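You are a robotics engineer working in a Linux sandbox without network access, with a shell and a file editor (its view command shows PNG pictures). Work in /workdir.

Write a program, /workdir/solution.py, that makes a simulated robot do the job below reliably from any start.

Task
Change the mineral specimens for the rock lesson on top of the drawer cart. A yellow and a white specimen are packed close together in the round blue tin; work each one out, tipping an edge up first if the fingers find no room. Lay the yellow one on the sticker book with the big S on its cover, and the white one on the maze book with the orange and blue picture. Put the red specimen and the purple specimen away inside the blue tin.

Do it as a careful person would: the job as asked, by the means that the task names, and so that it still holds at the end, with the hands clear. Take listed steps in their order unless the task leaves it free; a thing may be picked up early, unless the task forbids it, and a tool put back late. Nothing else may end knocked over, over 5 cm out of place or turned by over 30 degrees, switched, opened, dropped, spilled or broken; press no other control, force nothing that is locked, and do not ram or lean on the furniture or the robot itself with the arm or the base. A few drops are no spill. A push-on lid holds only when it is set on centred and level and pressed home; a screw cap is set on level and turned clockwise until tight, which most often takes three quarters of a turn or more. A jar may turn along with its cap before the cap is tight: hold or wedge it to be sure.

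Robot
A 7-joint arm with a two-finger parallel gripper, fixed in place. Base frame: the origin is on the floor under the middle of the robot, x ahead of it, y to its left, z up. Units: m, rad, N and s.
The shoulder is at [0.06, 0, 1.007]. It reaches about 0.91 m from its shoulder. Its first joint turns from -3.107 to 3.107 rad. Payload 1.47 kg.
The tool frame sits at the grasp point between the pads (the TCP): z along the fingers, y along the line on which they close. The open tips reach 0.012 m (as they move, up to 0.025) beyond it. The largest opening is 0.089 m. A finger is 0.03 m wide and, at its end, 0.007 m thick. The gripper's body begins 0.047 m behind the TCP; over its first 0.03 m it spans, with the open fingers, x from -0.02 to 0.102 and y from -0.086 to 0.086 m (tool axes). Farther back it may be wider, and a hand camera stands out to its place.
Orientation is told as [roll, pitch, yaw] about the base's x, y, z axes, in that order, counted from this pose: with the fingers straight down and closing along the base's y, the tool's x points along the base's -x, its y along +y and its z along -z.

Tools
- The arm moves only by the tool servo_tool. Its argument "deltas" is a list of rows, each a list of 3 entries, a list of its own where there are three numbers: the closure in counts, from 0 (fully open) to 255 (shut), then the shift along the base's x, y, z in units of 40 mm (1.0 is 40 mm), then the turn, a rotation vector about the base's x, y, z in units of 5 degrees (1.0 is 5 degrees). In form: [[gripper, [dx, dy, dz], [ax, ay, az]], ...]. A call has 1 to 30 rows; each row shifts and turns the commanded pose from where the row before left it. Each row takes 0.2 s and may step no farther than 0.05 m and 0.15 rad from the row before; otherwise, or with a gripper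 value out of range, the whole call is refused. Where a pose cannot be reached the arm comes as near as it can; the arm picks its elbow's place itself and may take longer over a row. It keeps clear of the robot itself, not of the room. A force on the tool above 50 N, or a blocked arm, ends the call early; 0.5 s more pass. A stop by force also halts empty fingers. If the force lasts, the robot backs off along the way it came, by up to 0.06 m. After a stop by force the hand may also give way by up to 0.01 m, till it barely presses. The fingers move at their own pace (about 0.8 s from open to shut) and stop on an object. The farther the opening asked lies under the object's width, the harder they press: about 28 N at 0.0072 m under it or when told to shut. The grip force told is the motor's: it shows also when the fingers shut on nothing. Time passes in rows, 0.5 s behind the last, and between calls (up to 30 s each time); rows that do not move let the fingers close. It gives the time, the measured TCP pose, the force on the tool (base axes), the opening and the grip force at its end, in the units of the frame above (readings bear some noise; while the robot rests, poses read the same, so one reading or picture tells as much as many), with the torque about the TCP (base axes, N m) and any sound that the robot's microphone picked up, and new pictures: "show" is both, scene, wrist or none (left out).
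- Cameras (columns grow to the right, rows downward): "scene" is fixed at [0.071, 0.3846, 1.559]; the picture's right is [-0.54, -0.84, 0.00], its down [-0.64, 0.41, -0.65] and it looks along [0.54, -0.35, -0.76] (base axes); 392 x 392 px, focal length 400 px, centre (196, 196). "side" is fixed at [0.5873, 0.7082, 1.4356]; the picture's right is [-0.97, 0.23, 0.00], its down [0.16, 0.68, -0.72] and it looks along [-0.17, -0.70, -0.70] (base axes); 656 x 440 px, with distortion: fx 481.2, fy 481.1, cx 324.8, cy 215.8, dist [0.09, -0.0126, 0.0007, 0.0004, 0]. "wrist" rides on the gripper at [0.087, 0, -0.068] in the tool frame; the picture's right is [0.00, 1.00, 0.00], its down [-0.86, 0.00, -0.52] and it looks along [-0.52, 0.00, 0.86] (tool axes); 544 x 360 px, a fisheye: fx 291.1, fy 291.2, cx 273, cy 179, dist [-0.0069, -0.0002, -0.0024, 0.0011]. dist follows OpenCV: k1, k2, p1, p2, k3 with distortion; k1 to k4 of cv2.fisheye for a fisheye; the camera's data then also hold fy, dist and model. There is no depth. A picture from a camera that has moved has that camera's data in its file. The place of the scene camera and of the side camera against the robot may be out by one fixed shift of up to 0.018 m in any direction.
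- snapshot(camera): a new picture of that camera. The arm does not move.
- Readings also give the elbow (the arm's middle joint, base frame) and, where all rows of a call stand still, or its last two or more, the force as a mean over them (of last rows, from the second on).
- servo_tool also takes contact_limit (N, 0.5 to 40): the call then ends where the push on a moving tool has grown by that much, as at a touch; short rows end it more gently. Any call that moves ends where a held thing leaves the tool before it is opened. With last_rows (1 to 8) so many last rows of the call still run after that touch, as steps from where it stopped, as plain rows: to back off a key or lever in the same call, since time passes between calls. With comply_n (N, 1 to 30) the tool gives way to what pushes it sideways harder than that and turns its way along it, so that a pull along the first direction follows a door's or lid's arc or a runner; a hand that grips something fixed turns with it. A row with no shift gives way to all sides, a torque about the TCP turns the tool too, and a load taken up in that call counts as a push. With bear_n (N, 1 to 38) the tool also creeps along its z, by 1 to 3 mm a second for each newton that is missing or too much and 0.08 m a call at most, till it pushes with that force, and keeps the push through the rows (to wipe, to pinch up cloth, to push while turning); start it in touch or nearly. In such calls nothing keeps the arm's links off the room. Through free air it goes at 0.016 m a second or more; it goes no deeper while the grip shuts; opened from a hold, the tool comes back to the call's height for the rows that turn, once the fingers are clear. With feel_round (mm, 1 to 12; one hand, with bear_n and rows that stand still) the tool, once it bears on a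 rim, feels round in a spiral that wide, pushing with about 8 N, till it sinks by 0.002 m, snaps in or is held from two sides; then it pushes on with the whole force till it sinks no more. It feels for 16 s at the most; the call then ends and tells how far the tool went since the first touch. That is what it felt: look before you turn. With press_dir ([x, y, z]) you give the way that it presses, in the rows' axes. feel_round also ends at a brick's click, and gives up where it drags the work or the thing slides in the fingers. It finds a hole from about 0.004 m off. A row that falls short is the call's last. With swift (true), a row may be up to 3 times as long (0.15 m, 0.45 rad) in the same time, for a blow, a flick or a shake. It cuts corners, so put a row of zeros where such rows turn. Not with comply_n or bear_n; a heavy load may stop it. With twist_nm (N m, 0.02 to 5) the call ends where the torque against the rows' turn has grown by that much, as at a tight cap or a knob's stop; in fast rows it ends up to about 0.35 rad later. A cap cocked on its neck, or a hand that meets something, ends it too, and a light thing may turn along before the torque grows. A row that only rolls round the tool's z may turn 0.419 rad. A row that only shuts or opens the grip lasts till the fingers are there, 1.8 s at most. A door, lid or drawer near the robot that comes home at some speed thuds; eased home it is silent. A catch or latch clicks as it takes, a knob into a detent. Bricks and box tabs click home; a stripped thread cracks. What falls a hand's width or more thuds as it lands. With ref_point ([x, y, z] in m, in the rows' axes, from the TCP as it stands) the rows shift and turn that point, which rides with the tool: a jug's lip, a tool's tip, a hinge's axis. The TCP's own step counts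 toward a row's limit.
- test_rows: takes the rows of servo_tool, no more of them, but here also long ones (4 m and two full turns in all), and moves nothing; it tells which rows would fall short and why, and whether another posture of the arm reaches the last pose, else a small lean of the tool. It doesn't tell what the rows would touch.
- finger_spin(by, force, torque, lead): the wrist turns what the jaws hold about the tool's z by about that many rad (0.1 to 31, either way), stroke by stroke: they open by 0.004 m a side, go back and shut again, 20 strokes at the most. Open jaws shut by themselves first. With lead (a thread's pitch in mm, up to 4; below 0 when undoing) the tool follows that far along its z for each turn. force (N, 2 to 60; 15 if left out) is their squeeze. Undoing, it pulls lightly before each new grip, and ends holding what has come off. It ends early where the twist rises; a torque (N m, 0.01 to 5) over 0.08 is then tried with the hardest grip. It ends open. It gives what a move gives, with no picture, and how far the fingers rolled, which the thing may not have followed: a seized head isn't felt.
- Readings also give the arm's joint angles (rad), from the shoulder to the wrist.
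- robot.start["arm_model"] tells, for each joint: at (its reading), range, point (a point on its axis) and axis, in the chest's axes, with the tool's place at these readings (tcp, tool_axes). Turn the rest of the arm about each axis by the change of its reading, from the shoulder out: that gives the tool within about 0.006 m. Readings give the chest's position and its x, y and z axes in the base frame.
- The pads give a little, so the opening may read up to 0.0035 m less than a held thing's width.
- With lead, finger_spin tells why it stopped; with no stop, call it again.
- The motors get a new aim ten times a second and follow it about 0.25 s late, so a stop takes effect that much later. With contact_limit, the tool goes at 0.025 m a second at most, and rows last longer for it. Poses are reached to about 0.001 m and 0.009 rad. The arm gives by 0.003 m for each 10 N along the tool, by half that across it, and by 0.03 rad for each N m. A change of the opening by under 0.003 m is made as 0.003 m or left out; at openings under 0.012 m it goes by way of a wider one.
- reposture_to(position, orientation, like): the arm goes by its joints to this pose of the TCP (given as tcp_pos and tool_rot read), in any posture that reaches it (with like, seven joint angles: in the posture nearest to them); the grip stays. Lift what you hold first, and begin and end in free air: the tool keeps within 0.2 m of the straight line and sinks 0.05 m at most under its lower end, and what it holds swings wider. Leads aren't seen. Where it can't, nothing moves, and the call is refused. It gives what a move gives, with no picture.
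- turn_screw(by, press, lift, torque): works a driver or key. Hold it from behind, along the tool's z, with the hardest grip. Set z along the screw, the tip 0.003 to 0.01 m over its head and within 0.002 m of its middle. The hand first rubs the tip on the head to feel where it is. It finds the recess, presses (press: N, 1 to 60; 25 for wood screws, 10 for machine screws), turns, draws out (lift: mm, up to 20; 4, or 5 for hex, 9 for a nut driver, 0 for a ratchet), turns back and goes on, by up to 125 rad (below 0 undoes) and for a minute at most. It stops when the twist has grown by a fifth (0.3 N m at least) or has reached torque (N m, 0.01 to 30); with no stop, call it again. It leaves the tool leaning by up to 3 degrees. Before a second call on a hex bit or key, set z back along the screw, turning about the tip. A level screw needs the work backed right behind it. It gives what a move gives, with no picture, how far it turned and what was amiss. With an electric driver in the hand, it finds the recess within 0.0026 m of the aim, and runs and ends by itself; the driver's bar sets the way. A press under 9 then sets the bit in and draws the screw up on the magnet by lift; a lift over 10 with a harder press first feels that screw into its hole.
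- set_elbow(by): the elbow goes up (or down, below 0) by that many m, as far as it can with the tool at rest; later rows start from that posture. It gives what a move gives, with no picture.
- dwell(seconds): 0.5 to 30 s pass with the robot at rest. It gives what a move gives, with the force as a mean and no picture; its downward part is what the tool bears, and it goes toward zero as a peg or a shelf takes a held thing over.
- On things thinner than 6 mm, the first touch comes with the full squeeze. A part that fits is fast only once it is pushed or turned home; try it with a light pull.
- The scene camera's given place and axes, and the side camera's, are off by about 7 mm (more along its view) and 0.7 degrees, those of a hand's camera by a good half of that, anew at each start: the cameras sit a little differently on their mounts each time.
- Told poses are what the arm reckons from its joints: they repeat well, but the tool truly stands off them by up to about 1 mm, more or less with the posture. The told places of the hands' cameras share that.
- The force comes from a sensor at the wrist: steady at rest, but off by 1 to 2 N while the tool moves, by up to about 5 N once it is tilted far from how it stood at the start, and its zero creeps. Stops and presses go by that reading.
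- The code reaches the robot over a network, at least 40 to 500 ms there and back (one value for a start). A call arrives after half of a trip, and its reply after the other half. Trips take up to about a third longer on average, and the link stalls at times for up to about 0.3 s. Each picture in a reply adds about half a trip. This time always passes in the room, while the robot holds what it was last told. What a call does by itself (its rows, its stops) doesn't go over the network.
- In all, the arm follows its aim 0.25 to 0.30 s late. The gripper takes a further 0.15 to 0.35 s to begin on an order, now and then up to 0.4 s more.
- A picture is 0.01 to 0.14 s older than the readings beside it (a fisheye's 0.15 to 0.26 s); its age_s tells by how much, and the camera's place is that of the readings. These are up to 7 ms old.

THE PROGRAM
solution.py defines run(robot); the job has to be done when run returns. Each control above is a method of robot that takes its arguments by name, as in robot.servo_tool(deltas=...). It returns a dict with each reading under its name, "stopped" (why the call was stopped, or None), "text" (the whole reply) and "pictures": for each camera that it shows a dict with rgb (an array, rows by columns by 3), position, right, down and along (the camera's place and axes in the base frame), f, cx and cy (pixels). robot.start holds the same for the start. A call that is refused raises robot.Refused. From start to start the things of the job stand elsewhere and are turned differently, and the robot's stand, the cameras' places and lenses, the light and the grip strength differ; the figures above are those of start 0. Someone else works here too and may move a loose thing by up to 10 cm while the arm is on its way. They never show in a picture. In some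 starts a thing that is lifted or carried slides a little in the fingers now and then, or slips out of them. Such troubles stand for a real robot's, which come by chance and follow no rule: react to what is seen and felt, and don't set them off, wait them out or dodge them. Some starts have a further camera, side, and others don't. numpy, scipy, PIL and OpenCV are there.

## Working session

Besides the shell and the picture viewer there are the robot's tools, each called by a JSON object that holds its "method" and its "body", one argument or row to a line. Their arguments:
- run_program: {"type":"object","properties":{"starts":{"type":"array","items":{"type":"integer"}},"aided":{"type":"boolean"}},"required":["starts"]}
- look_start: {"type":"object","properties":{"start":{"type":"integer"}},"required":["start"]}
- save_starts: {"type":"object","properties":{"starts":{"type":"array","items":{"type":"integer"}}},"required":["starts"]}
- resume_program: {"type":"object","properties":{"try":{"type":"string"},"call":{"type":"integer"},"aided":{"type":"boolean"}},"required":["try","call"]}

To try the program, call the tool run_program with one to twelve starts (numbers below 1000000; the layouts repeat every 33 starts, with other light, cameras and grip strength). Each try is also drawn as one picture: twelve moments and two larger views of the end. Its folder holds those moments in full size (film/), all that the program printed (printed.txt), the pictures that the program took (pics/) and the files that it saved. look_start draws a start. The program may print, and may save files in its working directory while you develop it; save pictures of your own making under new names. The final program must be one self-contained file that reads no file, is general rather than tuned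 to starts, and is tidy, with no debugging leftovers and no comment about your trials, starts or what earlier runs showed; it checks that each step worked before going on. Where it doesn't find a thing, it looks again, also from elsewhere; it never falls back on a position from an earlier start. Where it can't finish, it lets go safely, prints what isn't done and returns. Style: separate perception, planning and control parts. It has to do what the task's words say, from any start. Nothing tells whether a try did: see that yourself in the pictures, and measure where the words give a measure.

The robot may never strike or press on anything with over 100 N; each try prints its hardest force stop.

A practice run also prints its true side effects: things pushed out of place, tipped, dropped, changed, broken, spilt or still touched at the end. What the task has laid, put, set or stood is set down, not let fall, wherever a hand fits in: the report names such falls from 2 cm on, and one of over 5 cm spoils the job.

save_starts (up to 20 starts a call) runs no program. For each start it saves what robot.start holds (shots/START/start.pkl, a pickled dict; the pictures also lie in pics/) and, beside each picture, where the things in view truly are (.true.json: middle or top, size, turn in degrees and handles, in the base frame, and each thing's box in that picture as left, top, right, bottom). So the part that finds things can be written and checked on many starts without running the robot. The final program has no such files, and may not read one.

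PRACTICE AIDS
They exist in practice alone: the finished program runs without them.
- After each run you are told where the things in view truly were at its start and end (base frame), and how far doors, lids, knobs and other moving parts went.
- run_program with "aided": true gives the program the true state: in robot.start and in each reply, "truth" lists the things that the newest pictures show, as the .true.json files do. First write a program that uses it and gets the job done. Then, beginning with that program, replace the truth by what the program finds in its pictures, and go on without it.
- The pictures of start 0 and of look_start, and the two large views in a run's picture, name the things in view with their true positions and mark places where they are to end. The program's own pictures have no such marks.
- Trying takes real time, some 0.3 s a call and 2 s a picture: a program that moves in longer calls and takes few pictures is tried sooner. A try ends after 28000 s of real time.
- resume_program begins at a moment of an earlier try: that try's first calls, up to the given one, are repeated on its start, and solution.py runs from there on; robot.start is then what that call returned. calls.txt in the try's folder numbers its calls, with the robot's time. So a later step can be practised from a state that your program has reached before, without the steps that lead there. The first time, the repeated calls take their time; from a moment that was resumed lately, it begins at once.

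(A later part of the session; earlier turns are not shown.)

```bash
cd /workdir && cat build.sh && wc -l src/*.py && cat src/p0_head.py src/p1_perception.py
```

```text
cd /workdir
cat src/p0_head.py src/p1_perception.py src/p2_planning.py src/p3_control.py | if [ "$1" = final ]; then grep -v "#DBG"; else cat; fi > sol.py
if [ "$1" = final ]; then cp sol.py solution.py; else cat sol.py $1 src/p9_debug.py > solution.py; fi
python -c "import sol" && wc -l sol.py
  129 src/p0_head.py
  327 src/p1_perception.py
  337 src/p2_planning.py
  414 src/p3_control.py
   49 src/p9_debug.py
 1256 total
"""Change the mineral specimens on the drawer cart.

The yellow and the white specimen go from the blue tin onto their books, then the
red and the purple one go into the tin. The file has three parts: perception
(pictures to places), planning (places to hand poses) and control (moves, checks
and the job itself). Lengths are in metres, angles in radians, all in the base frame.
"""
from contextlib import suppress
from dataclasses import dataclass, field, replace

import cv2
import numpy as np
from scipy.ndimage import median_filter
from scipy.optimize import least_squares
from scipy.spatial.transform import Rotation

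DEG = np.pi / 180
BEARINGS = np.arange(0, 360, 4) * DEG

# The job: where each specimen belongs, in the order of the work.
GOALS = {"yellow": "sticker book", "white": "maze book", "red": "tin", "purple": "tin"}

# Sizes of the furniture and the things.
CART_Z = 0.79
CART_HALF = np.array([0.1675, 0.23])
WALL_GAP = 0.024                    # from the cart's back edge to the wall
FRAME_DEPTH, FRAME_Z = 0.050, 1.09  # the picture frame that stands out from the wall
TIN_OUTER, TIN_INNER = 0.060, 0.056
TIN_FLOOR_Z, TIN_RIM_Z = CART_Z + 0.004, CART_Z + 0.040
BOOK_HALF = {"maze book": (0.050, 0.070), "sticker book": (0.055, 0.075)}
BOOK_Z = {"maze book": CART_Z + 0.005, "sticker book": CART_Z + 0.006}
STONE_WAIST = 0.012                 # a specimen is widest about this far over its foot

# Printed fields of the covers: half width, lower and upper end (the title is up).
PANEL = (0.041, -0.052, 0.015)
SKY = (0.0375, -0.020, 0.015)
HILLS = (0.0375, -0.048, -0.025)
TITLE = (0.045, 0.023, 0.058)


class Setback(Exception):
    """A step did not work out; the job looks again and makes a new plan."""


def direction(angle):
    return np.array([np.cos(angle), np.sin(angle)])


def axes(angle):
    """Rows: the x and the y axis of a frame that is turned by the angle."""
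    return np.array([direction(angle), direction(angle + 90 * DEG)])


def length(vectors):
    return np.linalg.norm(vectors, axis=-1)


@dataclass
class Book:
    name: str
    centre: np.ndarray
    angle: float

    def local(self, xy):
        return (xy - self.centre) @ axes(self.angle).T

    def distance(self, xy):
        """How far points lie outside the cover (below zero: on it)."""
        return (abs(self.local(xy)) - BOOK_HALF[self.name]).max(-1)

    def in_field(self, xy, printed, margin=0.0):
        half, low, high = printed
        uv = self.local(xy) - (0, (low + high) / 2)
        return (abs(uv) - (half, (high - low) / 2)).max(-1) < margin


@dataclass
class Stone:
    outline: np.ndarray         # convex and anticlockwise
    z: float                    # mean height of the outline
    heights: np.ndarray = None  # of the outermost point on each of BEARINGS
    measured: bool = False      # from close by, and not touched since

    @property
    def centre(self):
        moments = cv2.moments((self.outline * 1000).astype(np.float32))
        return np.array([moments["m10"], moments["m01"]]) / moments["m00"] / 1000

    def distance(self, xy):
        """How far points lie outside the outline, at least (below zero: inside)."""
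        edges = np.roll(self.outline, -1, 0) - self.outline
        normals = edges[:, ::-1] * (1, -1) / length(edges)[:, None]
        return (xy @ normals.T - (self.outline * normals).sum(1)).max(-1)

    def flank_height(self, bearing):
        """How low the outermost point lies on about this bearing."""
        return self.heights[np.cos(BEARINGS - bearing) > np.cos(7 * DEG)].min()

    def border(self, count=72):
        """Evenly spaced points of the outline."""
        ring = np.vstack([self.outline, self.outline[:1]])
        way = np.r_[0, np.cumsum(length(np.diff(ring, axis=0)))]
        at = np.linspace(0, way[-1], count, endpoint=False)
        return np.stack([np.interp(at, way, ring[:, k]) for k in (0, 1)], 1)


@dataclass
class World:
    """Where things were last seen."""
    cart: np.ndarray
    tin: np.ndarray = None
    books: dict = field(default_factory=dict)
    stones: dict = field(default_factory=dict)

    @property
    def wall(self):
        return self.cart[0] + CART_HALF[0] + WALL_GAP

    def off_cart(self, xy):
        return (abs(xy - self.cart) - CART_HALF).max(-1)

    def in_tin(self, xy):
        return length(xy - self.tin) < TIN_INNER

    def without(self, colour):
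        return replace(self, stones={name: stone for name, stone in self.stones.items() if name != colour})

    def others(self, colour):
        return self.without(colour).stones.values()


# ---------------------------------------------------------------------------
# Perception
# ---------------------------------------------------------------------------

WOOD_RGB = np.array([0.77, 0.685, 0.54])  # the cart's top serves as the colour standard
STONE_AREA = 0.0013


class Picture:
    """A picture with its camera's geometry; `mount` corrects the camera's told pose."""

    def __init__(self, data, mount=np.zeros(6)):
        self.data = data
        self.rgb = cv2.GaussianBlur(np.asarray(data["rgb"], np.float32) / 255, (0, 0), 0.7)
        told = np.array([data["right"], data["down"], data["along"]], float)
        self.position = np.array(data["position"], float) + mount[:3] @ told
        self.axes = Rotation.from_rotvec(mount[3:]).as_matrix() @ told
        self.gain = np.ones(3)

    def rays(self, xy, z):
        """Points of a level plane in the camera's axes."""
        points = np.concatenate([xy, np.full_like(xy[..., :1], z)], -1)
        return (points - self.position) @ self.axes.T

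    def pixels(self, xy, z):
        x, y, depth = np.moveaxis(self.rays(xy, z), -1, 0)
        lens, k = self.data, self.data.get("dist")
        if lens.get("model") == "fisheye":
            radius = np.hypot(x, y) + 1e-12
            angle = np.arctan2(radius, depth)
            scale = angle * np.polyval([*k[::-1], 1], angle ** 2) / radius
            x, y = x * scale, y * scale
        else:
            x, y = x / np.maximum(depth, 1e-3), y / np.maximum(depth, 1e-3)
            if k is not None:
                r2 = np.minimum(x * x + y * y, 2)
                scale = np.polyval([k[4], k[1], k[0], 1], r2)
                x, y = (x * scale + 2 * k[2] * x * y + k[3] * (r2 + 2 * x * x),
                        y * scale + 2 * k[3] * x * y + k[2] * (r2 + 2 * y * y))
        return (np.float32(x * lens["f"] + lens["cx"]),
                np.float32(y * lens.get("fy", lens["f"]) + lens["cy"]))

    def slide(self, xy, z, new_z):
        """Move points along their lines of sight to another height."""
        eye = self.position
        return eye[:2] + (xy - eye[:2]) * (new_z - eye[2]) / (z - eye[2])

    def balance(self, cart):
        """Take out colour cast and exposure by the look of the cart's wood."""
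        view = TopView(self, cart, CART_HALF, CART_Z, 0.004)
        if view.wood.sum() > 50:
            self.gain = self.gain * WOOD_RGB / np.median(view.rgb[view.wood], 0)
        return self


def grid(centre, half, cell):
    counts = np.round(np.broadcast_to(half, 2) / cell)
    lines = [c + np.arange(-n, n + 1) * cell for c, n in zip(centre, counts)]
    return np.stack(np.meshgrid(*lines, indexing="ij"), -1)


class TopView:
    """A picture laid out on a level plane, as if seen from straight above."""

    def __init__(self, picture, centre, half, z, cell):
        self.picture, self.z, self.cell = picture, z, cell
        self.xy = grid(centre, half, cell)
        seen = cv2.remap(picture.rgb, *picture.pixels(self.xy, z), cv2.INTER_LINEAR)
        self.rgb = np.float32(seen * picture.gain)
        self.hue, self.sat, self.val = cv2.split(cv2.cvtColor(self.rgb, cv2.COLOR_RGB2HSV))

    def coloured(self, hue_from, hue_to, sat, val):
        return (((self.hue - hue_from) % 360 < hue_to - hue_from)
                & (self.sat > sat) & (self.val > val))

    def excess(self, first, second):
        """How much one colour channel exceeds another, whatever the brightness."""
        first, second = (self.rgb[..., "rgb".index(name)] for name in (first, second))
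        return (first - second) / (self.val + 1e-3)

    @property
    def wood(self):
        return self.coloured(24, 65, 0.15, 0.35) & (self.sat < 0.5)

    def at(self, z):
        return self.picture.slide(self.xy, self.z, z)

    def morph(self, mask, operation, radius):
        reach = max(1, round(radius / self.cell))
        disc = np.uint8(length(grid((0, 0), reach, 1)) <= reach + 0.3)
        return cv2.morphologyEx(np.uint8(mask), operation, disc) > 0

    def share(self, mask, stencil):
        """For each cell, the share of the stencil round it that lies on the mask."""
        weights = np.float32(stencil) / stencil.sum()
        return cv2.filter2D(np.float32(mask), -1, weights, borderType=cv2.BORDER_CONSTANT)

    def peak(self, score):
        return score.max(), self.xy[np.unravel_index(score.argmax(), score.shape)]

    def contour(self, mask):
        found, _ = cv2.findContours(np.uint8(mask), cv2.RETR_EXTERNAL, cv2.CHAIN_APPROX_NONE)
        columns, rows = np.vstack(found)[:, 0].T
        return self.xy[rows, columns]


def patches(mask):
    count, labels = cv2.connectedComponents(np.uint8(mask))
    return [labels == k for k in range(1, count)]


def convex_outline(points):
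    hull = cv2.convexHull(np.float32(points * 1000))
    return cv2.approxPolyDP(hull, 0.2, True)[:, 0].astype(float) / 1000


def find_cart(picture, centre, half, cell):
    """The middle of the wooden rectangle that is the cart's top, or None."""
    view = TopView(picture, centre, half, CART_Z, cell)
    strip = 10 * cell
    stencil = grid((0, 0), CART_HALF + strip, cell)
    wood, edges = view.wood, []
    for axis in (0, 1):
        beside = abs(stencil[..., 1 - axis]) < CART_HALF[1 - axis]
        for side in (-1, 1):
            beyond = side * stencil[..., axis] - CART_HALF[axis]
            edges.append(view.share(wood, beside & (beyond < 0) & (beyond > -strip))
                         - view.share(wood, beside & (beyond > 0)))
    best, middle = view.peak(np.prod(np.maximum(edges, 0.01), 0) ** 0.25)
    return middle if best > 0.2 else None


def find_book(picture, name, cart):
    """The book whose cover design fits the picture best, or None."""
    view = TopView(picture, cart, CART_HALF + 0.05, BOOK_Z[name], 0.0025)
    cover = view.coloured(225, 325, 0.1, 0.15) & (view.val < 0.68)
    pale = (view.sat < 0.32) & (view.val > 0.55) & (view.excess("r", "b") < 0.19)
    orange = view.coloured(5, 30, 0.55, 0.4)
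    stencil = grid((0, 0), 0.095, view.cell)

    def fit(angle):
        book = Book(name, np.zeros(2), angle)
        panel = book.in_field(stencil, PANEL)
        score = view.share(cover, (book.distance(stencil) < 0) & ~panel)
        if name == "maze book":
            score = (2 * score + view.share(pale, book.in_field(stencil, SKY))
                     + 2 * view.share(orange, book.in_field(stencil, HILLS))) / 5
        else:
            lettered = pale | view.coloured(38, 60, 0.38, 0.4)
            score = (2 * score + view.share(lettered, panel)) / 3 - view.share(orange, panel)
        return (*view.peak(score), angle)

    angle = max(map(fit, np.arange(0, 360, 10) * DEG), key=lambda found: found[0])[2]
    score, centre, angle = max(map(fit, angle + np.arange(-8, 9) * DEG), key=lambda found: found[0])
    return Book(name, centre, angle) if score > 0.6 else None


def find_tin(picture, cart):
    """The tin's middle, from the lines of sight that graze its wall, or None."""
    def blue(view):
        return view.morph(view.coloured(195, 232, 0.42, 0.08), cv2.MORPH_OPEN, 0.001)

    wide = TopView(picture, cart, CART_HALF + 0.02, TIN_RIM_Z, 0.003)
    disc = length(grid((0, 0), TIN_OUTER, wide.cell)) < TIN_OUTER
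    filled, centre = wide.peak(wide.share(blue(wide), disc))
    if filled < 0.25:
        return None
    view = TopView(picture, centre, 0.11, TIN_RIM_Z, 0.0007)
    top = view.contour(max(patches(blue(view)), key=np.sum))
    run = picture.slide(top, TIN_RIM_Z, CART_Z) - top

    def miss(middle):
        along = np.clip(((middle - top) * run).sum(1) / (length(run) ** 2 + 1e-12), 0, 1)
        return length(top + run * along[:, None] - middle) - TIN_OUTER

    centre = max(grid(centre, 0.03, 0.003).reshape(-1, 2), key=lambda c: (abs(miss(c)) < 0.003).sum())
    centre = least_squares(miss, centre, loss="cauchy", f_scale=0.001, x_scale=0.001).x
    grazing = (abs(miss(centre)) < 0.0025).sum() * view.cell
    return centre if grazing > 2 * TIN_OUTER else None


def stone_mask(view, colour, world):
    """Cells of the specimen's colour, and cells where the background looks much like it."""
    sticker, maze = world.books["sticker book"], world.books["maze book"]
    page = view.at(BOOK_Z["sticker book"])
    in_tin = world.in_tin(view.at(TIN_RIM_Z))
    beside_cart = world.off_cart(view.at(CART_Z)) > -0.004
    if colour == "yellow":
        alike = sticker.in_field(page, PANEL)
        loose = strict = view.coloured(38, 75, 0.35, 0.12) & (view.excess("g", "b") > 0.31)
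        tinned = view.coloured(30, 110, 0.35, 0.08)
    elif colour == "white":
        titles = sticker.in_field(page, TITLE, 0.003) | maze.in_field(page, TITLE, 0.003)
        alike = sticker.in_field(page, PANEL, 0.005) | titles
        loose = (view.sat < 0.15) & (view.val > 0.42) & (view.excess("g", "r") < 0.055) & ~beside_cart
        strict = loose & np.where(titles, view.val > 0.64, view.excess("g", "b") < 0.035)
        tinned = (view.sat < 0.45) & (view.excess("r", "b") < 0.14) & (view.val > 0.16)
        tinned &= ~view.coloured(245, 300, 0.2, 0)
    elif colour == "red":
        alike = maze.in_field(page, HILLS, 0.012) | beside_cart
        loose = view.coloured(-20, 25, 0.5, 0.12)
        strict = view.coloured(-10, 17, 0.68, 0.25)
        tinned = view.coloured(-60, 25, 0.45, 0.05) | view.coloured(255, 300, 0.5, 0) & (view.val < 0.15)
    else:
        on_sticker = sticker.distance(page) < 0.004
        alike = on_sticker | (maze.distance(page) < 0.004)
        loose = tinned = view.coloured(243, 300, 0.22, 0.15)
        strict = loose & (view.excess("b", "g") * view.val > np.where(on_sticker, 0.21, 0.15))
    return np.select([in_tin, alike], [tinned, strict], loose), alike & ~in_tin


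def find_stone(picture, colour, world, centre, half, cell):
    """The specimen of that colour within a rectangle of the cart, or None."""
    view = TopView(picture, centre, half, TIN_FLOOR_Z + STONE_WAIST, cell)
    mask, alike = stone_mask(view, colour, world)
    solid = view.morph(mask & (world.off_cart(view.xy) < 0.015), cv2.MORPH_OPEN, 0.006)
    cores = [core for core in patches(solid) if core.sum() * cell ** 2 > 0.25 * STONE_AREA]
    last = world.stones.get(colour)

    def likelihood(core):
        size = core.sum() * cell ** 2 / STONE_AREA
        middle = view.xy[core].mean(0)
        thickness = 2 * cell * cv2.distanceTransform(np.uint8(core), cv2.DIST_L2, 5).max()
        extent = 2 * length(view.xy[core] - middle).max()
        shape = min(1, size, 1.5 / size) * min(1, thickness / 0.028) * min(1, 0.065 / extent) ** 2
        stayed = last is not None and length(middle - last.centre) < 0.02
        return shape * (1 - 0.55 * alike[core].mean()) * (1.5 if stayed else 1)

    core = max(cores, key=likelihood, default=None)
    if core is None or likelihood(core) < 0.15:
        return None
    near = np.where(alike, view.morph(core, cv2.MORPH_DILATE, 0.003),
                    view.morph(core, cv2.MORPH_DILATE, 0.009))
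    whole = max(patches(view.morph(mask & near, cv2.MORPH_OPEN, 0.001)), key=np.sum)
    return Stone(convex_outline(view.contour(whole)), view.z)


def merge_views(pictures, stones):
    """One true outline from the same specimen in three pictures. How far its outermost
    points shift from picture to picture tells how high they lie."""
    z, around = stones[0].z, direction(BEARINGS).T
    eyes = np.array([picture.position for picture in pictures])[:, None]
    points = np.array([stone.outline[(stone.outline @ around.T).argmax(0)] for stone in stones])
    drift = (eyes[..., :2] - points) / (eyes[..., 2:] - z)
    reach, rate = (((values - values.mean(0)) * around).sum(-1) for values in (points, drift))
    rise = median_filter(-(reach * rate).sum(0) / (rate ** 2 + 1e-6).sum(0), 5, mode="wrap")
    heights = np.clip(z + rise, CART_Z, CART_Z + 0.06)
    corners = (points + drift * (heights - z)[:, None]).mean(0)
    return Stone(convex_outline(corners), heights.mean(), heights, measured=True)


def still_there(picture, colour, world):
    """Whether the specimen shows where it was last seen."""
    stone = world.stones[colour]
    view = TopView(picture, stone.centre, 0.04, stone.z + 0.004, 0.001)
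    return stone_mask(view, colour, world)[0][stone.distance(view.xy) < -0.005].mean() > 0.3


def goal_in_place(picture, goal, world):
    """Whether the tin or a book still hides the wood where it was last seen."""
    if goal == "tin":
        view = TopView(picture, world.tin, TIN_OUTER, TIN_RIM_Z, 0.001)
        covered = length(view.xy - world.tin) < TIN_OUTER
    else:
        book = world.books[goal]
        view = TopView(picture, book.centre, 0.1, BOOK_Z[goal], 0.001)
        covered = (book.distance(view.xy) < -0.004) & ~book.in_field(view.xy, PANEL)
    bare = view.morph(view.wood & (view.hue < 43) & covered, cv2.MORPH_OPEN, 0.002)
    return bare.sum() < 0.05 * covered.sum()


def track_print(pictures, book, reach):
    """Corners of a cover's print, each as a list of (picture number, line of sight)."""
    z, patch = BOOK_Z[book.name], 11
    views = [TopView(picture, book.centre, 0.13, z, 0.0007) for picture in pictures]
    greys = [cv2.GaussianBlur(view.rgb.mean(-1), (0, 0), 0.7) for view in views]
    inside = np.uint8(book.distance(views[0].xy) < -0.008)
    corners = cv2.goodFeaturesToTrack(greys[0], 25, 0.03, 10, mask=inside, blockSize=9)

    def summit(before, at, after):
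        return (before - after) / (2 * (before - 2 * at + after) - 1e-9)

    for column, row in [] if corners is None else corners[:, 0].astype(int):
        def window(grey, half):
            return grey[row - half:row + half + 1, column - half:column + half + 1]

        track = []
        for number, (view, grey) in enumerate(zip(views, greys)):
            match = cv2.matchTemplate(window(grey, patch + reach), window(greys[0], patch),
                                      cv2.TM_CCOEFF_NORMED)
            _, best, _, (j, i) = cv2.minMaxLoc(match)
            if best > 0.85 and 0 < i < 2 * reach and 0 < j < 2 * reach:
                shift = np.array([i + summit(*match[i - 1:i + 2, j]), j + summit(*match[i, j - 1:j + 2])])
                point = view.xy[row, column] + (shift - reach) * view.cell
                track.append((number, view.picture.rays(point, z)))
        if len(track) > 1:
            yield track


def fit_mount(shots, books):
    """How the hand camera truly sits: the correction that makes all views of the covers agree."""
    mount = np.zeros(6)
    for reach in (30, 12, 5):
        pictures = [Picture(shot, mount) for shot in shots]
        tracks = [(BOOK_Z[book.name], track) for book in books
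                  for track in track_print(pictures, book, reach)]
        if len(tracks) < 8:
            return None
        sightings = [(k, z, *sight) for k, (z, track) in enumerate(tracks) for sight in track]
        corner, height, number, ray = map(np.array, zip(*sightings))
        told = [Picture(shot) for shot in shots]
        told_axes = np.array([picture.axes for picture in told])[number]
        told_eye = np.array([picture.position for picture in told])[number]

        def scatter(trial):
            eye = told_eye + trial[:3] @ told_axes
            sight = np.einsum("ni,nij->nj", ray @ Rotation.from_rotvec(trial[3:]).as_matrix(), told_axes)
            hits = (eye + sight * ((height - eye[:, 2]) / sight[:, 2])[:, None])[:, :2]
            means = np.stack([np.bincount(corner, hit) / np.bincount(corner) for hit in hits.T], 1)
            return (hits - means[corner]).ravel()

        mount = least_squares(lambda m: np.r_[scatter(m) / 0.0005, m[:3] / 0.005, m[3:] / 0.01],
                              mount, loss="soft_l1", x_scale=0.001).x
    well_seen = (np.bincount(number) >= 6).sum() >= len(shots) - 1
    return mount if well_seen and np.median(abs(scatter(mount))) < 0.0004 else None
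```

```bash
cd /workdir && cat src/p2_planning.py
```

```text
# ---------------------------------------------------------------------------
# Planning
# ---------------------------------------------------------------------------

SHOULDER_X = 0.06
FULL_OPENING = 0.0888
TIP_DEPTH = 0.024                         # from the TCP to the ends of gripping fingers
PAD_HALF = 0.015
CAMERA_AT = np.array([0.087, 0, -0.068])  # in the tool frame
WALL_MARGIN = 0.010
HOVER_Z = TIN_RIM_Z + 0.030               # empty fingertips travel at this height or above
LIFT = 0.009                              # a specimen travels this high over bare wood
RELEASE_GAP = 0.004                       # each finger draws back this far to let go
TIPPING_OPENING = 0.012
LEANS = np.arange(0, 27, 2) * DEG
AWKWARD = 3.0                             # a grasp of higher cost only serves to gain room
HOPELESS = 14.0                           # a grasp of higher cost is not tried


@dataclass
class Pose:
    """The hand: the point between its fingertips, its turn about the vertical (counted on
    past a full turn, as the wrist winds up) and its lean about the line of closing."""
    tip: np.ndarray
    yaw: float
    lean: float = 0.0

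    @property
    def rotation(self):
        return Rotation.from_euler("yz", [-self.lean, self.yaw])

    @property
    def tcp(self):
        return self.place(np.zeros(3))

    def place(self, tool_points):
        return self.tip + self.rotation.apply((tool_points - (0, 0, TIP_DEPTH)) * (-1, 1, -1))

    def at_height(self, z):
        return replace(self, tip=np.r_[self.tip[:2], z])

    def shifted(self, x=0.0, y=0.0, z=0.0):
        return replace(self, tip=self.tip + (x, y, z))


@dataclass
class Grasp:
    pose: Pose
    opening: float     # on the way down
    width: float       # of the specimen between the pads
    shape: np.ndarray  # its outline in the hand: along the pads, along the line of closing
    overhang: float    # of its foot under the fingertips
    cost: float


def hand_hull(opening):
    """Outermost points of the fingers, knuckles, body, camera and wrist, in the tool frame."""
    knuckle = np.interp(opening, (0, 0.05, FULL_OPENING), (0.064, 0.075, 0.086))
    boxes = [((-PAD_HALF, PAD_HALF), opening / 2 + 0.013, (TIP_DEPTH,)),
             ((-0.020, 0.020), knuckle, (-0.050, -0.075)),
             ((-0.038, 0.038), 0.053, (-0.047, -0.160)),
             ((-0.057,), 0.030, (-0.086, -0.123)),
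             ((0.125,), 0.030, (-0.055, -0.110))]
    points = [(x, side * y, z) for xs, y, zs in boxes for x in xs for side in (-1, 1) for z in zs]
    wrist = [(*0.045 * direction(angle), -z) for angle in np.arange(0, 360, 30) * DEG
             for z in np.arange(0.16, 0.35, 0.015)]
    return np.array(points + wrist)


def wall_room(pose, hull, world):
    """How much nearer to the wall and its picture frame the hand may go."""
    x, _, z = pose.place(hull).T
    frame = np.interp(z, (FRAME_Z - 0.04, FRAME_Z), (0, FRAME_DEPTH))
    return (world.wall - WALL_MARGIN - frame - x).min()


def lean_limits(yaw, hull, world, inside_tin):
    """For each of LEANS, the largest x at which the fingertips may work."""
    tip = np.r_[0, 0, HOVER_Z - 0.01 if inside_tin else CART_Z + 0.02]
    return np.array([wall_room(Pose(tip, yaw, lean), hull, world) for lean in LEANS])


def neutral_yaw(place):
    """The turn of the hand over a place when the wrist is in the middle of its range."""
    return np.arctan2(place[1], place[0] - SHOULDER_X) - np.pi


def wrist_yaws(xy, step):
    """The turns of the hand that the wrist allows over a place, each with a cost."""
    yaws = np.arange(-450, 90, step) * DEG
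    twists = abs(yaws - neutral_yaw(xy)) / DEG
    return [(yaw, max(0, twist - 172) / 25) for yaw, twist in zip(yaws, twists) if twist <= 200]


def straight_path(start, goal, step):
    """Poses from start to goal, one for each row of a move."""
    ends = np.array([[*pose.tip, pose.yaw, pose.lean] for pose in (start, goal)])
    span = ends[1] - ends[0]
    count = int(max(length(span[:3]) / step, length(span[3:]) / 0.13)) + 1
    return [Pose(row[:3], *row[3:]) for row in np.linspace(*ends, count + 1)[1:]]


def off_the_wall(path, opening, world):
    """The path, bent away from the wall where the hand would come too near."""
    hull = hand_hull(opening)
    return [pose.shifted(x=min(0, wall_room(pose, hull, world) + 0.001)) for pose in path]


def overview_pose(cart):
    return Pose(np.r_[cart - (0.078, 0), CART_Z + 0.366], 0.0)


def view_pose(xy, height=0.18, yaw=-90 * DEG, back=0.0):
    """The hand camera this high over a place and this far back from it, the fingers out of the way."""
    pose = Pose(np.zeros(3), yaw, np.arctan2(back, height) - 17 * DEG)
    eye = np.r_[xy - back * direction(yaw), CART_Z + 0.01 + height]
    return replace(pose, tip=eye - pose.place(CAMERA_AT))


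def close_view_poses(world, xy):
    """Three places for the hand camera in a triangle over a spot."""
    *pair, middle = off_the_wall([view_pose(xy, back=back) for back in (0.028, -0.028, 0)], FULL_OPENING, world)
    return [middle.shifted(x=-0.05), *pair]


def search_poses(world):
    """Further places to look from when the overview misses something."""
    spots = [world.cart + CART_HALF * (x, y) / 2 for x, y in ((1, 1), (-1, 1), (-1, -1), (1, -1))]
    return [view_pose(xy, 0.28) for xy in [world.tin, *spots] if xy is not None]


def calibration_poses(world):
    maze, sticker = world.books["maze book"].centre, world.books["sticker book"].centre
    return [view_pose(maze, 0.25, -10 * DEG, 0.05), view_pose(maze),
            view_pose(sticker), view_pose(sticker, 0.25, -170 * DEG, 0.05)]


def lies_at(world, colour, goal):
    """Whether the specimen lies down in the tin, or in the middle of the book."""
    stone = world.stones[colour]
    if goal == "tin":
        return length(stone.centre - world.tin) < TIN_INNER - 0.008 and stone.z < TIN_RIM_Z - 0.010
    return length(stone.centre - world.books[goal].centre) < 0.025


def support_z(world, points):
    """Height of the highest surface under these points."""
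    if world.in_tin(points).any():
        return TIN_FLOOR_Z
    return max([CART_Z] + [BOOK_Z[name] for name, book in world.books.items()
                           if book.distance(points).min() < 0.003])


def clearance(world, colour, points, inside_tin):
    """The gap from each set of points to the tin's wall and to the other specimens."""
    radius = np.hypot(*np.moveaxis(points - world.tin, -1, 0))
    gaps = TIN_INNER - radius.max(-1) if inside_tin else radius.min(-1) - TIN_OUTER
    for stone in world.others(colour):
        if world.in_tin(stone.centre) == inside_tin:
            gaps[gaps > 0] = np.minimum(gaps[gaps > 0], stone.distance(points[gaps > 0]).min(-1))
    return gaps


def tightness(gap, roomy):
    """The cost of a gap, rising steeply as it closes."""
    return 6 * np.maximum(0, 1 - gap / roomy) ** 2


def finger_outline(side, face, lean):
    """What a finger sweeps on its way down, with its pad at `face` on the line of closing."""
    shear = 0.034 * np.tan(lean)
    layers = ((PAD_HALF, 0.0), (PAD_HALF, 0.007), (0.009, 0.013))
    return np.array([(along, face + side * depth) for half, depth in layers
                     for along in np.linspace(-half - shear, half, 7)])


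def pinch_cost(shape, offset, lean, heights):
    """How badly flat pads, this far along the outline, would hold it. Its two outermost
    points lie at these heights over the fingertips; pads that pass over them meet a slope."""
    along, across = shape.T
    touching = (along[across < across.min() + 0.001], along[across > across.max() - 0.001])
    spans = np.array([(part.min(), part.max()) for part in touching])
    on_pad = np.clip(spans, offset - 0.011, offset + 0.011)
    off_pad = np.maximum(0, np.maximum(spans[:, 0] - on_pad[:, 1], on_pad[:, 0] - spans[:, 1])).sum()
    low, high = on_pad[:, 0].max(), on_pad[:, 1].min()
    skew = max(0, low - high)
    lever = (low + high) / 2 if skew else np.clip(0, low, high)
    depths = heights - (on_pad.mean(1) - offset) * np.sin(lean)
    return (off_pad / 0.002 + skew / 0.003 + abs(lever) / 0.003 + abs(lever - offset) / 0.01
            + 3 * (np.clip(1 - depths / 0.005, 0, 1.2) ** 2).sum())


def plan_grasp(world, colour, failures=()):
    """The best way to take the specimen from above, or None if the fingers find no room.
    `failures` lists turns of the hand that did not hold it, each with a cost."""
    stone = world.stones[colour]
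    centre, border = stone.centre, stone.border()
    inside_tin, foot = world.in_tin(centre), support_z(world, centre)
    narrowest = np.ptp(border @ direction(np.arange(180) * DEG), axis=0).min()
    gaps = np.arange(0.008, 0.001, -0.001)
    grasps = []
    for yaw, strain in wrist_yaws(centre, 5):
        frame = axes(yaw)
        shape = (border - centre) @ frame.T
        flanks = {-1: shape[:, 1].min(), 1: shape[:, 1].max()}
        width = flanks[1] - flanks[-1]
        heights = np.array([stone.flank_height(yaw + side * 90 * DEG) for side in flanks])
        limits = lean_limits(yaw, hand_hull(width + 2 * gaps[0]), world, inside_tin)
        distrust = sum(cost * max(0, 1 - 4 * np.sin(yaw - failed) ** 2) for failed, cost in failures)
        turn_cost = strain + abs(yaw) / 5 + (width - narrowest) / 0.005 + distrust
        for offset in np.arange(-0.015, 0.016, 0.003):
            leans = LEANS[limits > (centre + offset * frame[0])[0]]
            if not len(leans):
                continue
            lean, faces, fingers, cost = leans[0], [], [], turn_cost
            for side, flank in flanks.items():
                options = centre + np.array([finger_outline(side, flank + side * gap, lean) + (offset, 0)
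                                             for gap in gaps]) @ frame
                free = clearance(world, colour, options, inside_tin)
                costs = np.where(free > 0.001, tightness(free, 0.007) + tightness(gaps, 0.008), np.inf)
                faces.append(flank + side * gaps[costs.argmin()])
                fingers.append(options[costs.argmin()])
                cost += costs.min()
            if np.isfinite(cost):
                floor = support_z(world, np.vstack(fingers))
                tip = np.r_[centre + (offset, np.mean(faces)) @ frame,
                            floor + (0.002 if floor > CART_Z else 0.001) + PAD_HALF * np.sin(lean)]
                cost += pinch_cost(shape, offset, lean, heights - tip[2]) + lean / (12 * DEG)
                grasps.append(Grasp(Pose(tip, yaw, lean), np.ptp(faces), width,
                                    shape - (offset, flanks[1] - width / 2), tip[2] - foot, cost))
    return min(grasps, key=lambda grasp: grasp.cost, default=None)


def goal_spots(world, colour, goal, barred):
    """Places for the specimen's middle at a goal, a cost for each, and the surface's height."""
    if goal == "tin":
        spots = grid(world.tin, 0.038, 0.0015).reshape(-1, 2)
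        spots = spots[length(spots - world.tin) < 0.038]
        return spots, np.zeros(len(spots)), TIN_FLOOR_Z
    if goal == "cart":
        spots = grid(world.cart - (0.02, 0), CART_HALF - 0.075, 0.008).reshape(-1, 2)
        room = np.min([clearance(world, colour, spots[:, None], False),
                       *(book.distance(spots) for book in world.books.values()),
                       *(length(spots - xy) - TIN_OUTER for xy in barred)], 0)
        cost = 4 * tightness(room, 0.055) + length(spots - world.stones[colour].centre) / 0.04
        best = cost.argsort()[:150]
        return spots[best], cost[best], CART_Z
    offsets = grid((0, 0), 0.01, 0.005).reshape(-1, 2)
    return world.books[goal].centre + offsets, length(offsets) / 0.008, BOOK_Z[goal]


def plan_placing(world, colour, grasp, goal, barred=()):
    """The hand's pose for setting the held specimen down at the goal, or None if it has no room."""
    spots, spot_costs, surface = goal_spots(world, colour, goal, barred)
    first_in_tin = goal == "tin" and not any(world.in_tin(stone.centre) for stone in world.others(colour))
    middle, face = grasp.shape.mean(0), grasp.width / 2 + RELEASE_GAP
    hull = hand_hull(2 * face)
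    tilts = abs(LEANS - grasp.pose.lean)
    bodies = np.array([np.vstack([grasp.shape[::2], finger_outline(-1, -face, lean),
                                  finger_outline(1, face, lean)]) for lean in LEANS])
    options = []
    for yaw, strain in wrist_yaws(spots.mean(0), 5):
        frame = axes(yaw)
        tips = spots - middle @ frame
        allowed = np.where(lean_limits(yaw, hull, world, goal == "tin") > tips[:, :1], tilts, np.inf)
        lean = allowed.argmin(1)
        free = clearance(world, colour, tips[:, None] + (bodies @ frame)[lean], goal == "tin")
        costs = (spot_costs + strain + tightness(free, 0.006 if goal == "tin" else 0.012)
                 + allowed.min(1) / (8 * DEG) + abs(yaw - grasp.pose.yaw) / 4)
        if first_in_tin:  # keep to the far half, so that the near half stays free
            costs -= (tips[:, 0] + (grasp.shape @ frame)[:, 0].min() - world.tin[0]) / 0.0011
        costs[free < 0.001] = np.inf
        best = costs.argmin()
        if np.isfinite(costs[best]):
            options.append((costs[best], Pose(np.r_[tips[best], surface + grasp.overhang], yaw, LEANS[lean[best]])))
    return min(options, key=lambda option: option[0])[1] if options else None


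def is_sound(grasp):
    return grasp is not None and grasp.cost <= AWKWARD


def in_the_way(world, colour, grasp):
    """Another specimen that hems this one in or takes up its place, or None."""
    goal, border = GOALS[colour], world.stones[colour].border()
    others = [name for name in world.stones if name != colour]
    if not is_sound(grasp):
        culprits = (name for name in others
                    if world.stones[name].measured and world.stones[name].distance(border).min() < 0.02
                    and not lies_at(world, name, GOALS[name]) and is_sound(plan_grasp(world, name)))
    elif plan_placing(world, colour, grasp, goal):
        return None
    else:
        culprits = (name for name in others if plan_placing(world.without(name), colour, grasp, goal))
    return next(culprits, None)


def plan_carry(world, colour, grasp, start, goal):
    """A low path for the held specimen, to just over the goal. It rises only to pass over
    other things, and then by enough to clear them even if the specimen slides in the fingers."""
    stone = world.stones[colour]
    spare = np.clip(stone.z - support_z(world, stone.centre), 0.012, 0.022)

    def raised(pose):
        xy = pose.tip[:2]
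        things = [(TIN_RIM_Z, length(xy - world.tin) - TIN_OUTER)]
        things += [(BOOK_Z[name], book.distance(xy)) for name, book in world.books.items()]
        things += [(other.z + 0.014, other.distance(xy)) for other in world.others(colour)]
        foot = max(top + spare - 1.5 * max(0, distance - 0.05) for top, distance in things)
        return pose.at_height(max(foot, CART_Z + LIFT) + grasp.overhang)

    return straight_path(start, raised(start), 0.012) + [*map(raised, straight_path(start, goal, 0.014))]


def plan_tipping(world, colour):
    """Where the fingertips bear on a hemmed-in specimen, and the pull that tips it into the open."""
    stone = world.stones[colour]
    centre, inside_tin = stone.centre, world.in_tin(stone.centre)
    pulls = np.vstack([reach * direction(np.arange(0, 360, 15) * DEG).T for reach in (0.018, 0.034)])
    moved = stone.border() + pulls[:, None] / 2  # it rolls, and so goes half as far as the fingers
    room = np.minimum(clearance(world, colour, moved, inside_tin), -world.off_cart(moved).max(-1))
    pull, hull = pulls[room.argmax()], hand_hull(TIPPING_OPENING)
    options = []
    for yaw, strain in wrist_yaws(centre, 15):
        askew = abs(np.sin(yaw - np.arctan2(pull[1], pull[0])))
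        for outward in (0.006, 0.003, 0.0, -0.004):
            spot = centre - outward * pull / length(pull)
            for lean in LEANS[lean_limits(yaw, hull, world, inside_tin) > spot[0]][:1]:
                fingers = np.vstack([finger_outline(side, side * TIPPING_OPENING / 2, lean) for side in (-1, 1)])
                if abs(length(spot + fingers @ axes(yaw) - world.tin) - TIN_INNER - 0.002).min() > 0.004:
                    options.append((strain + abs(yaw) / 5 + 3 * lean + askew - outward / 0.004,
                                    Pose(np.r_[spot, stone.z - 0.004], yaw, lean)))
    if not options:
        raise Setback(f"no finger reaches the {colour} specimen")
    return min(options, key=lambda option: option[0])[1], pull
```

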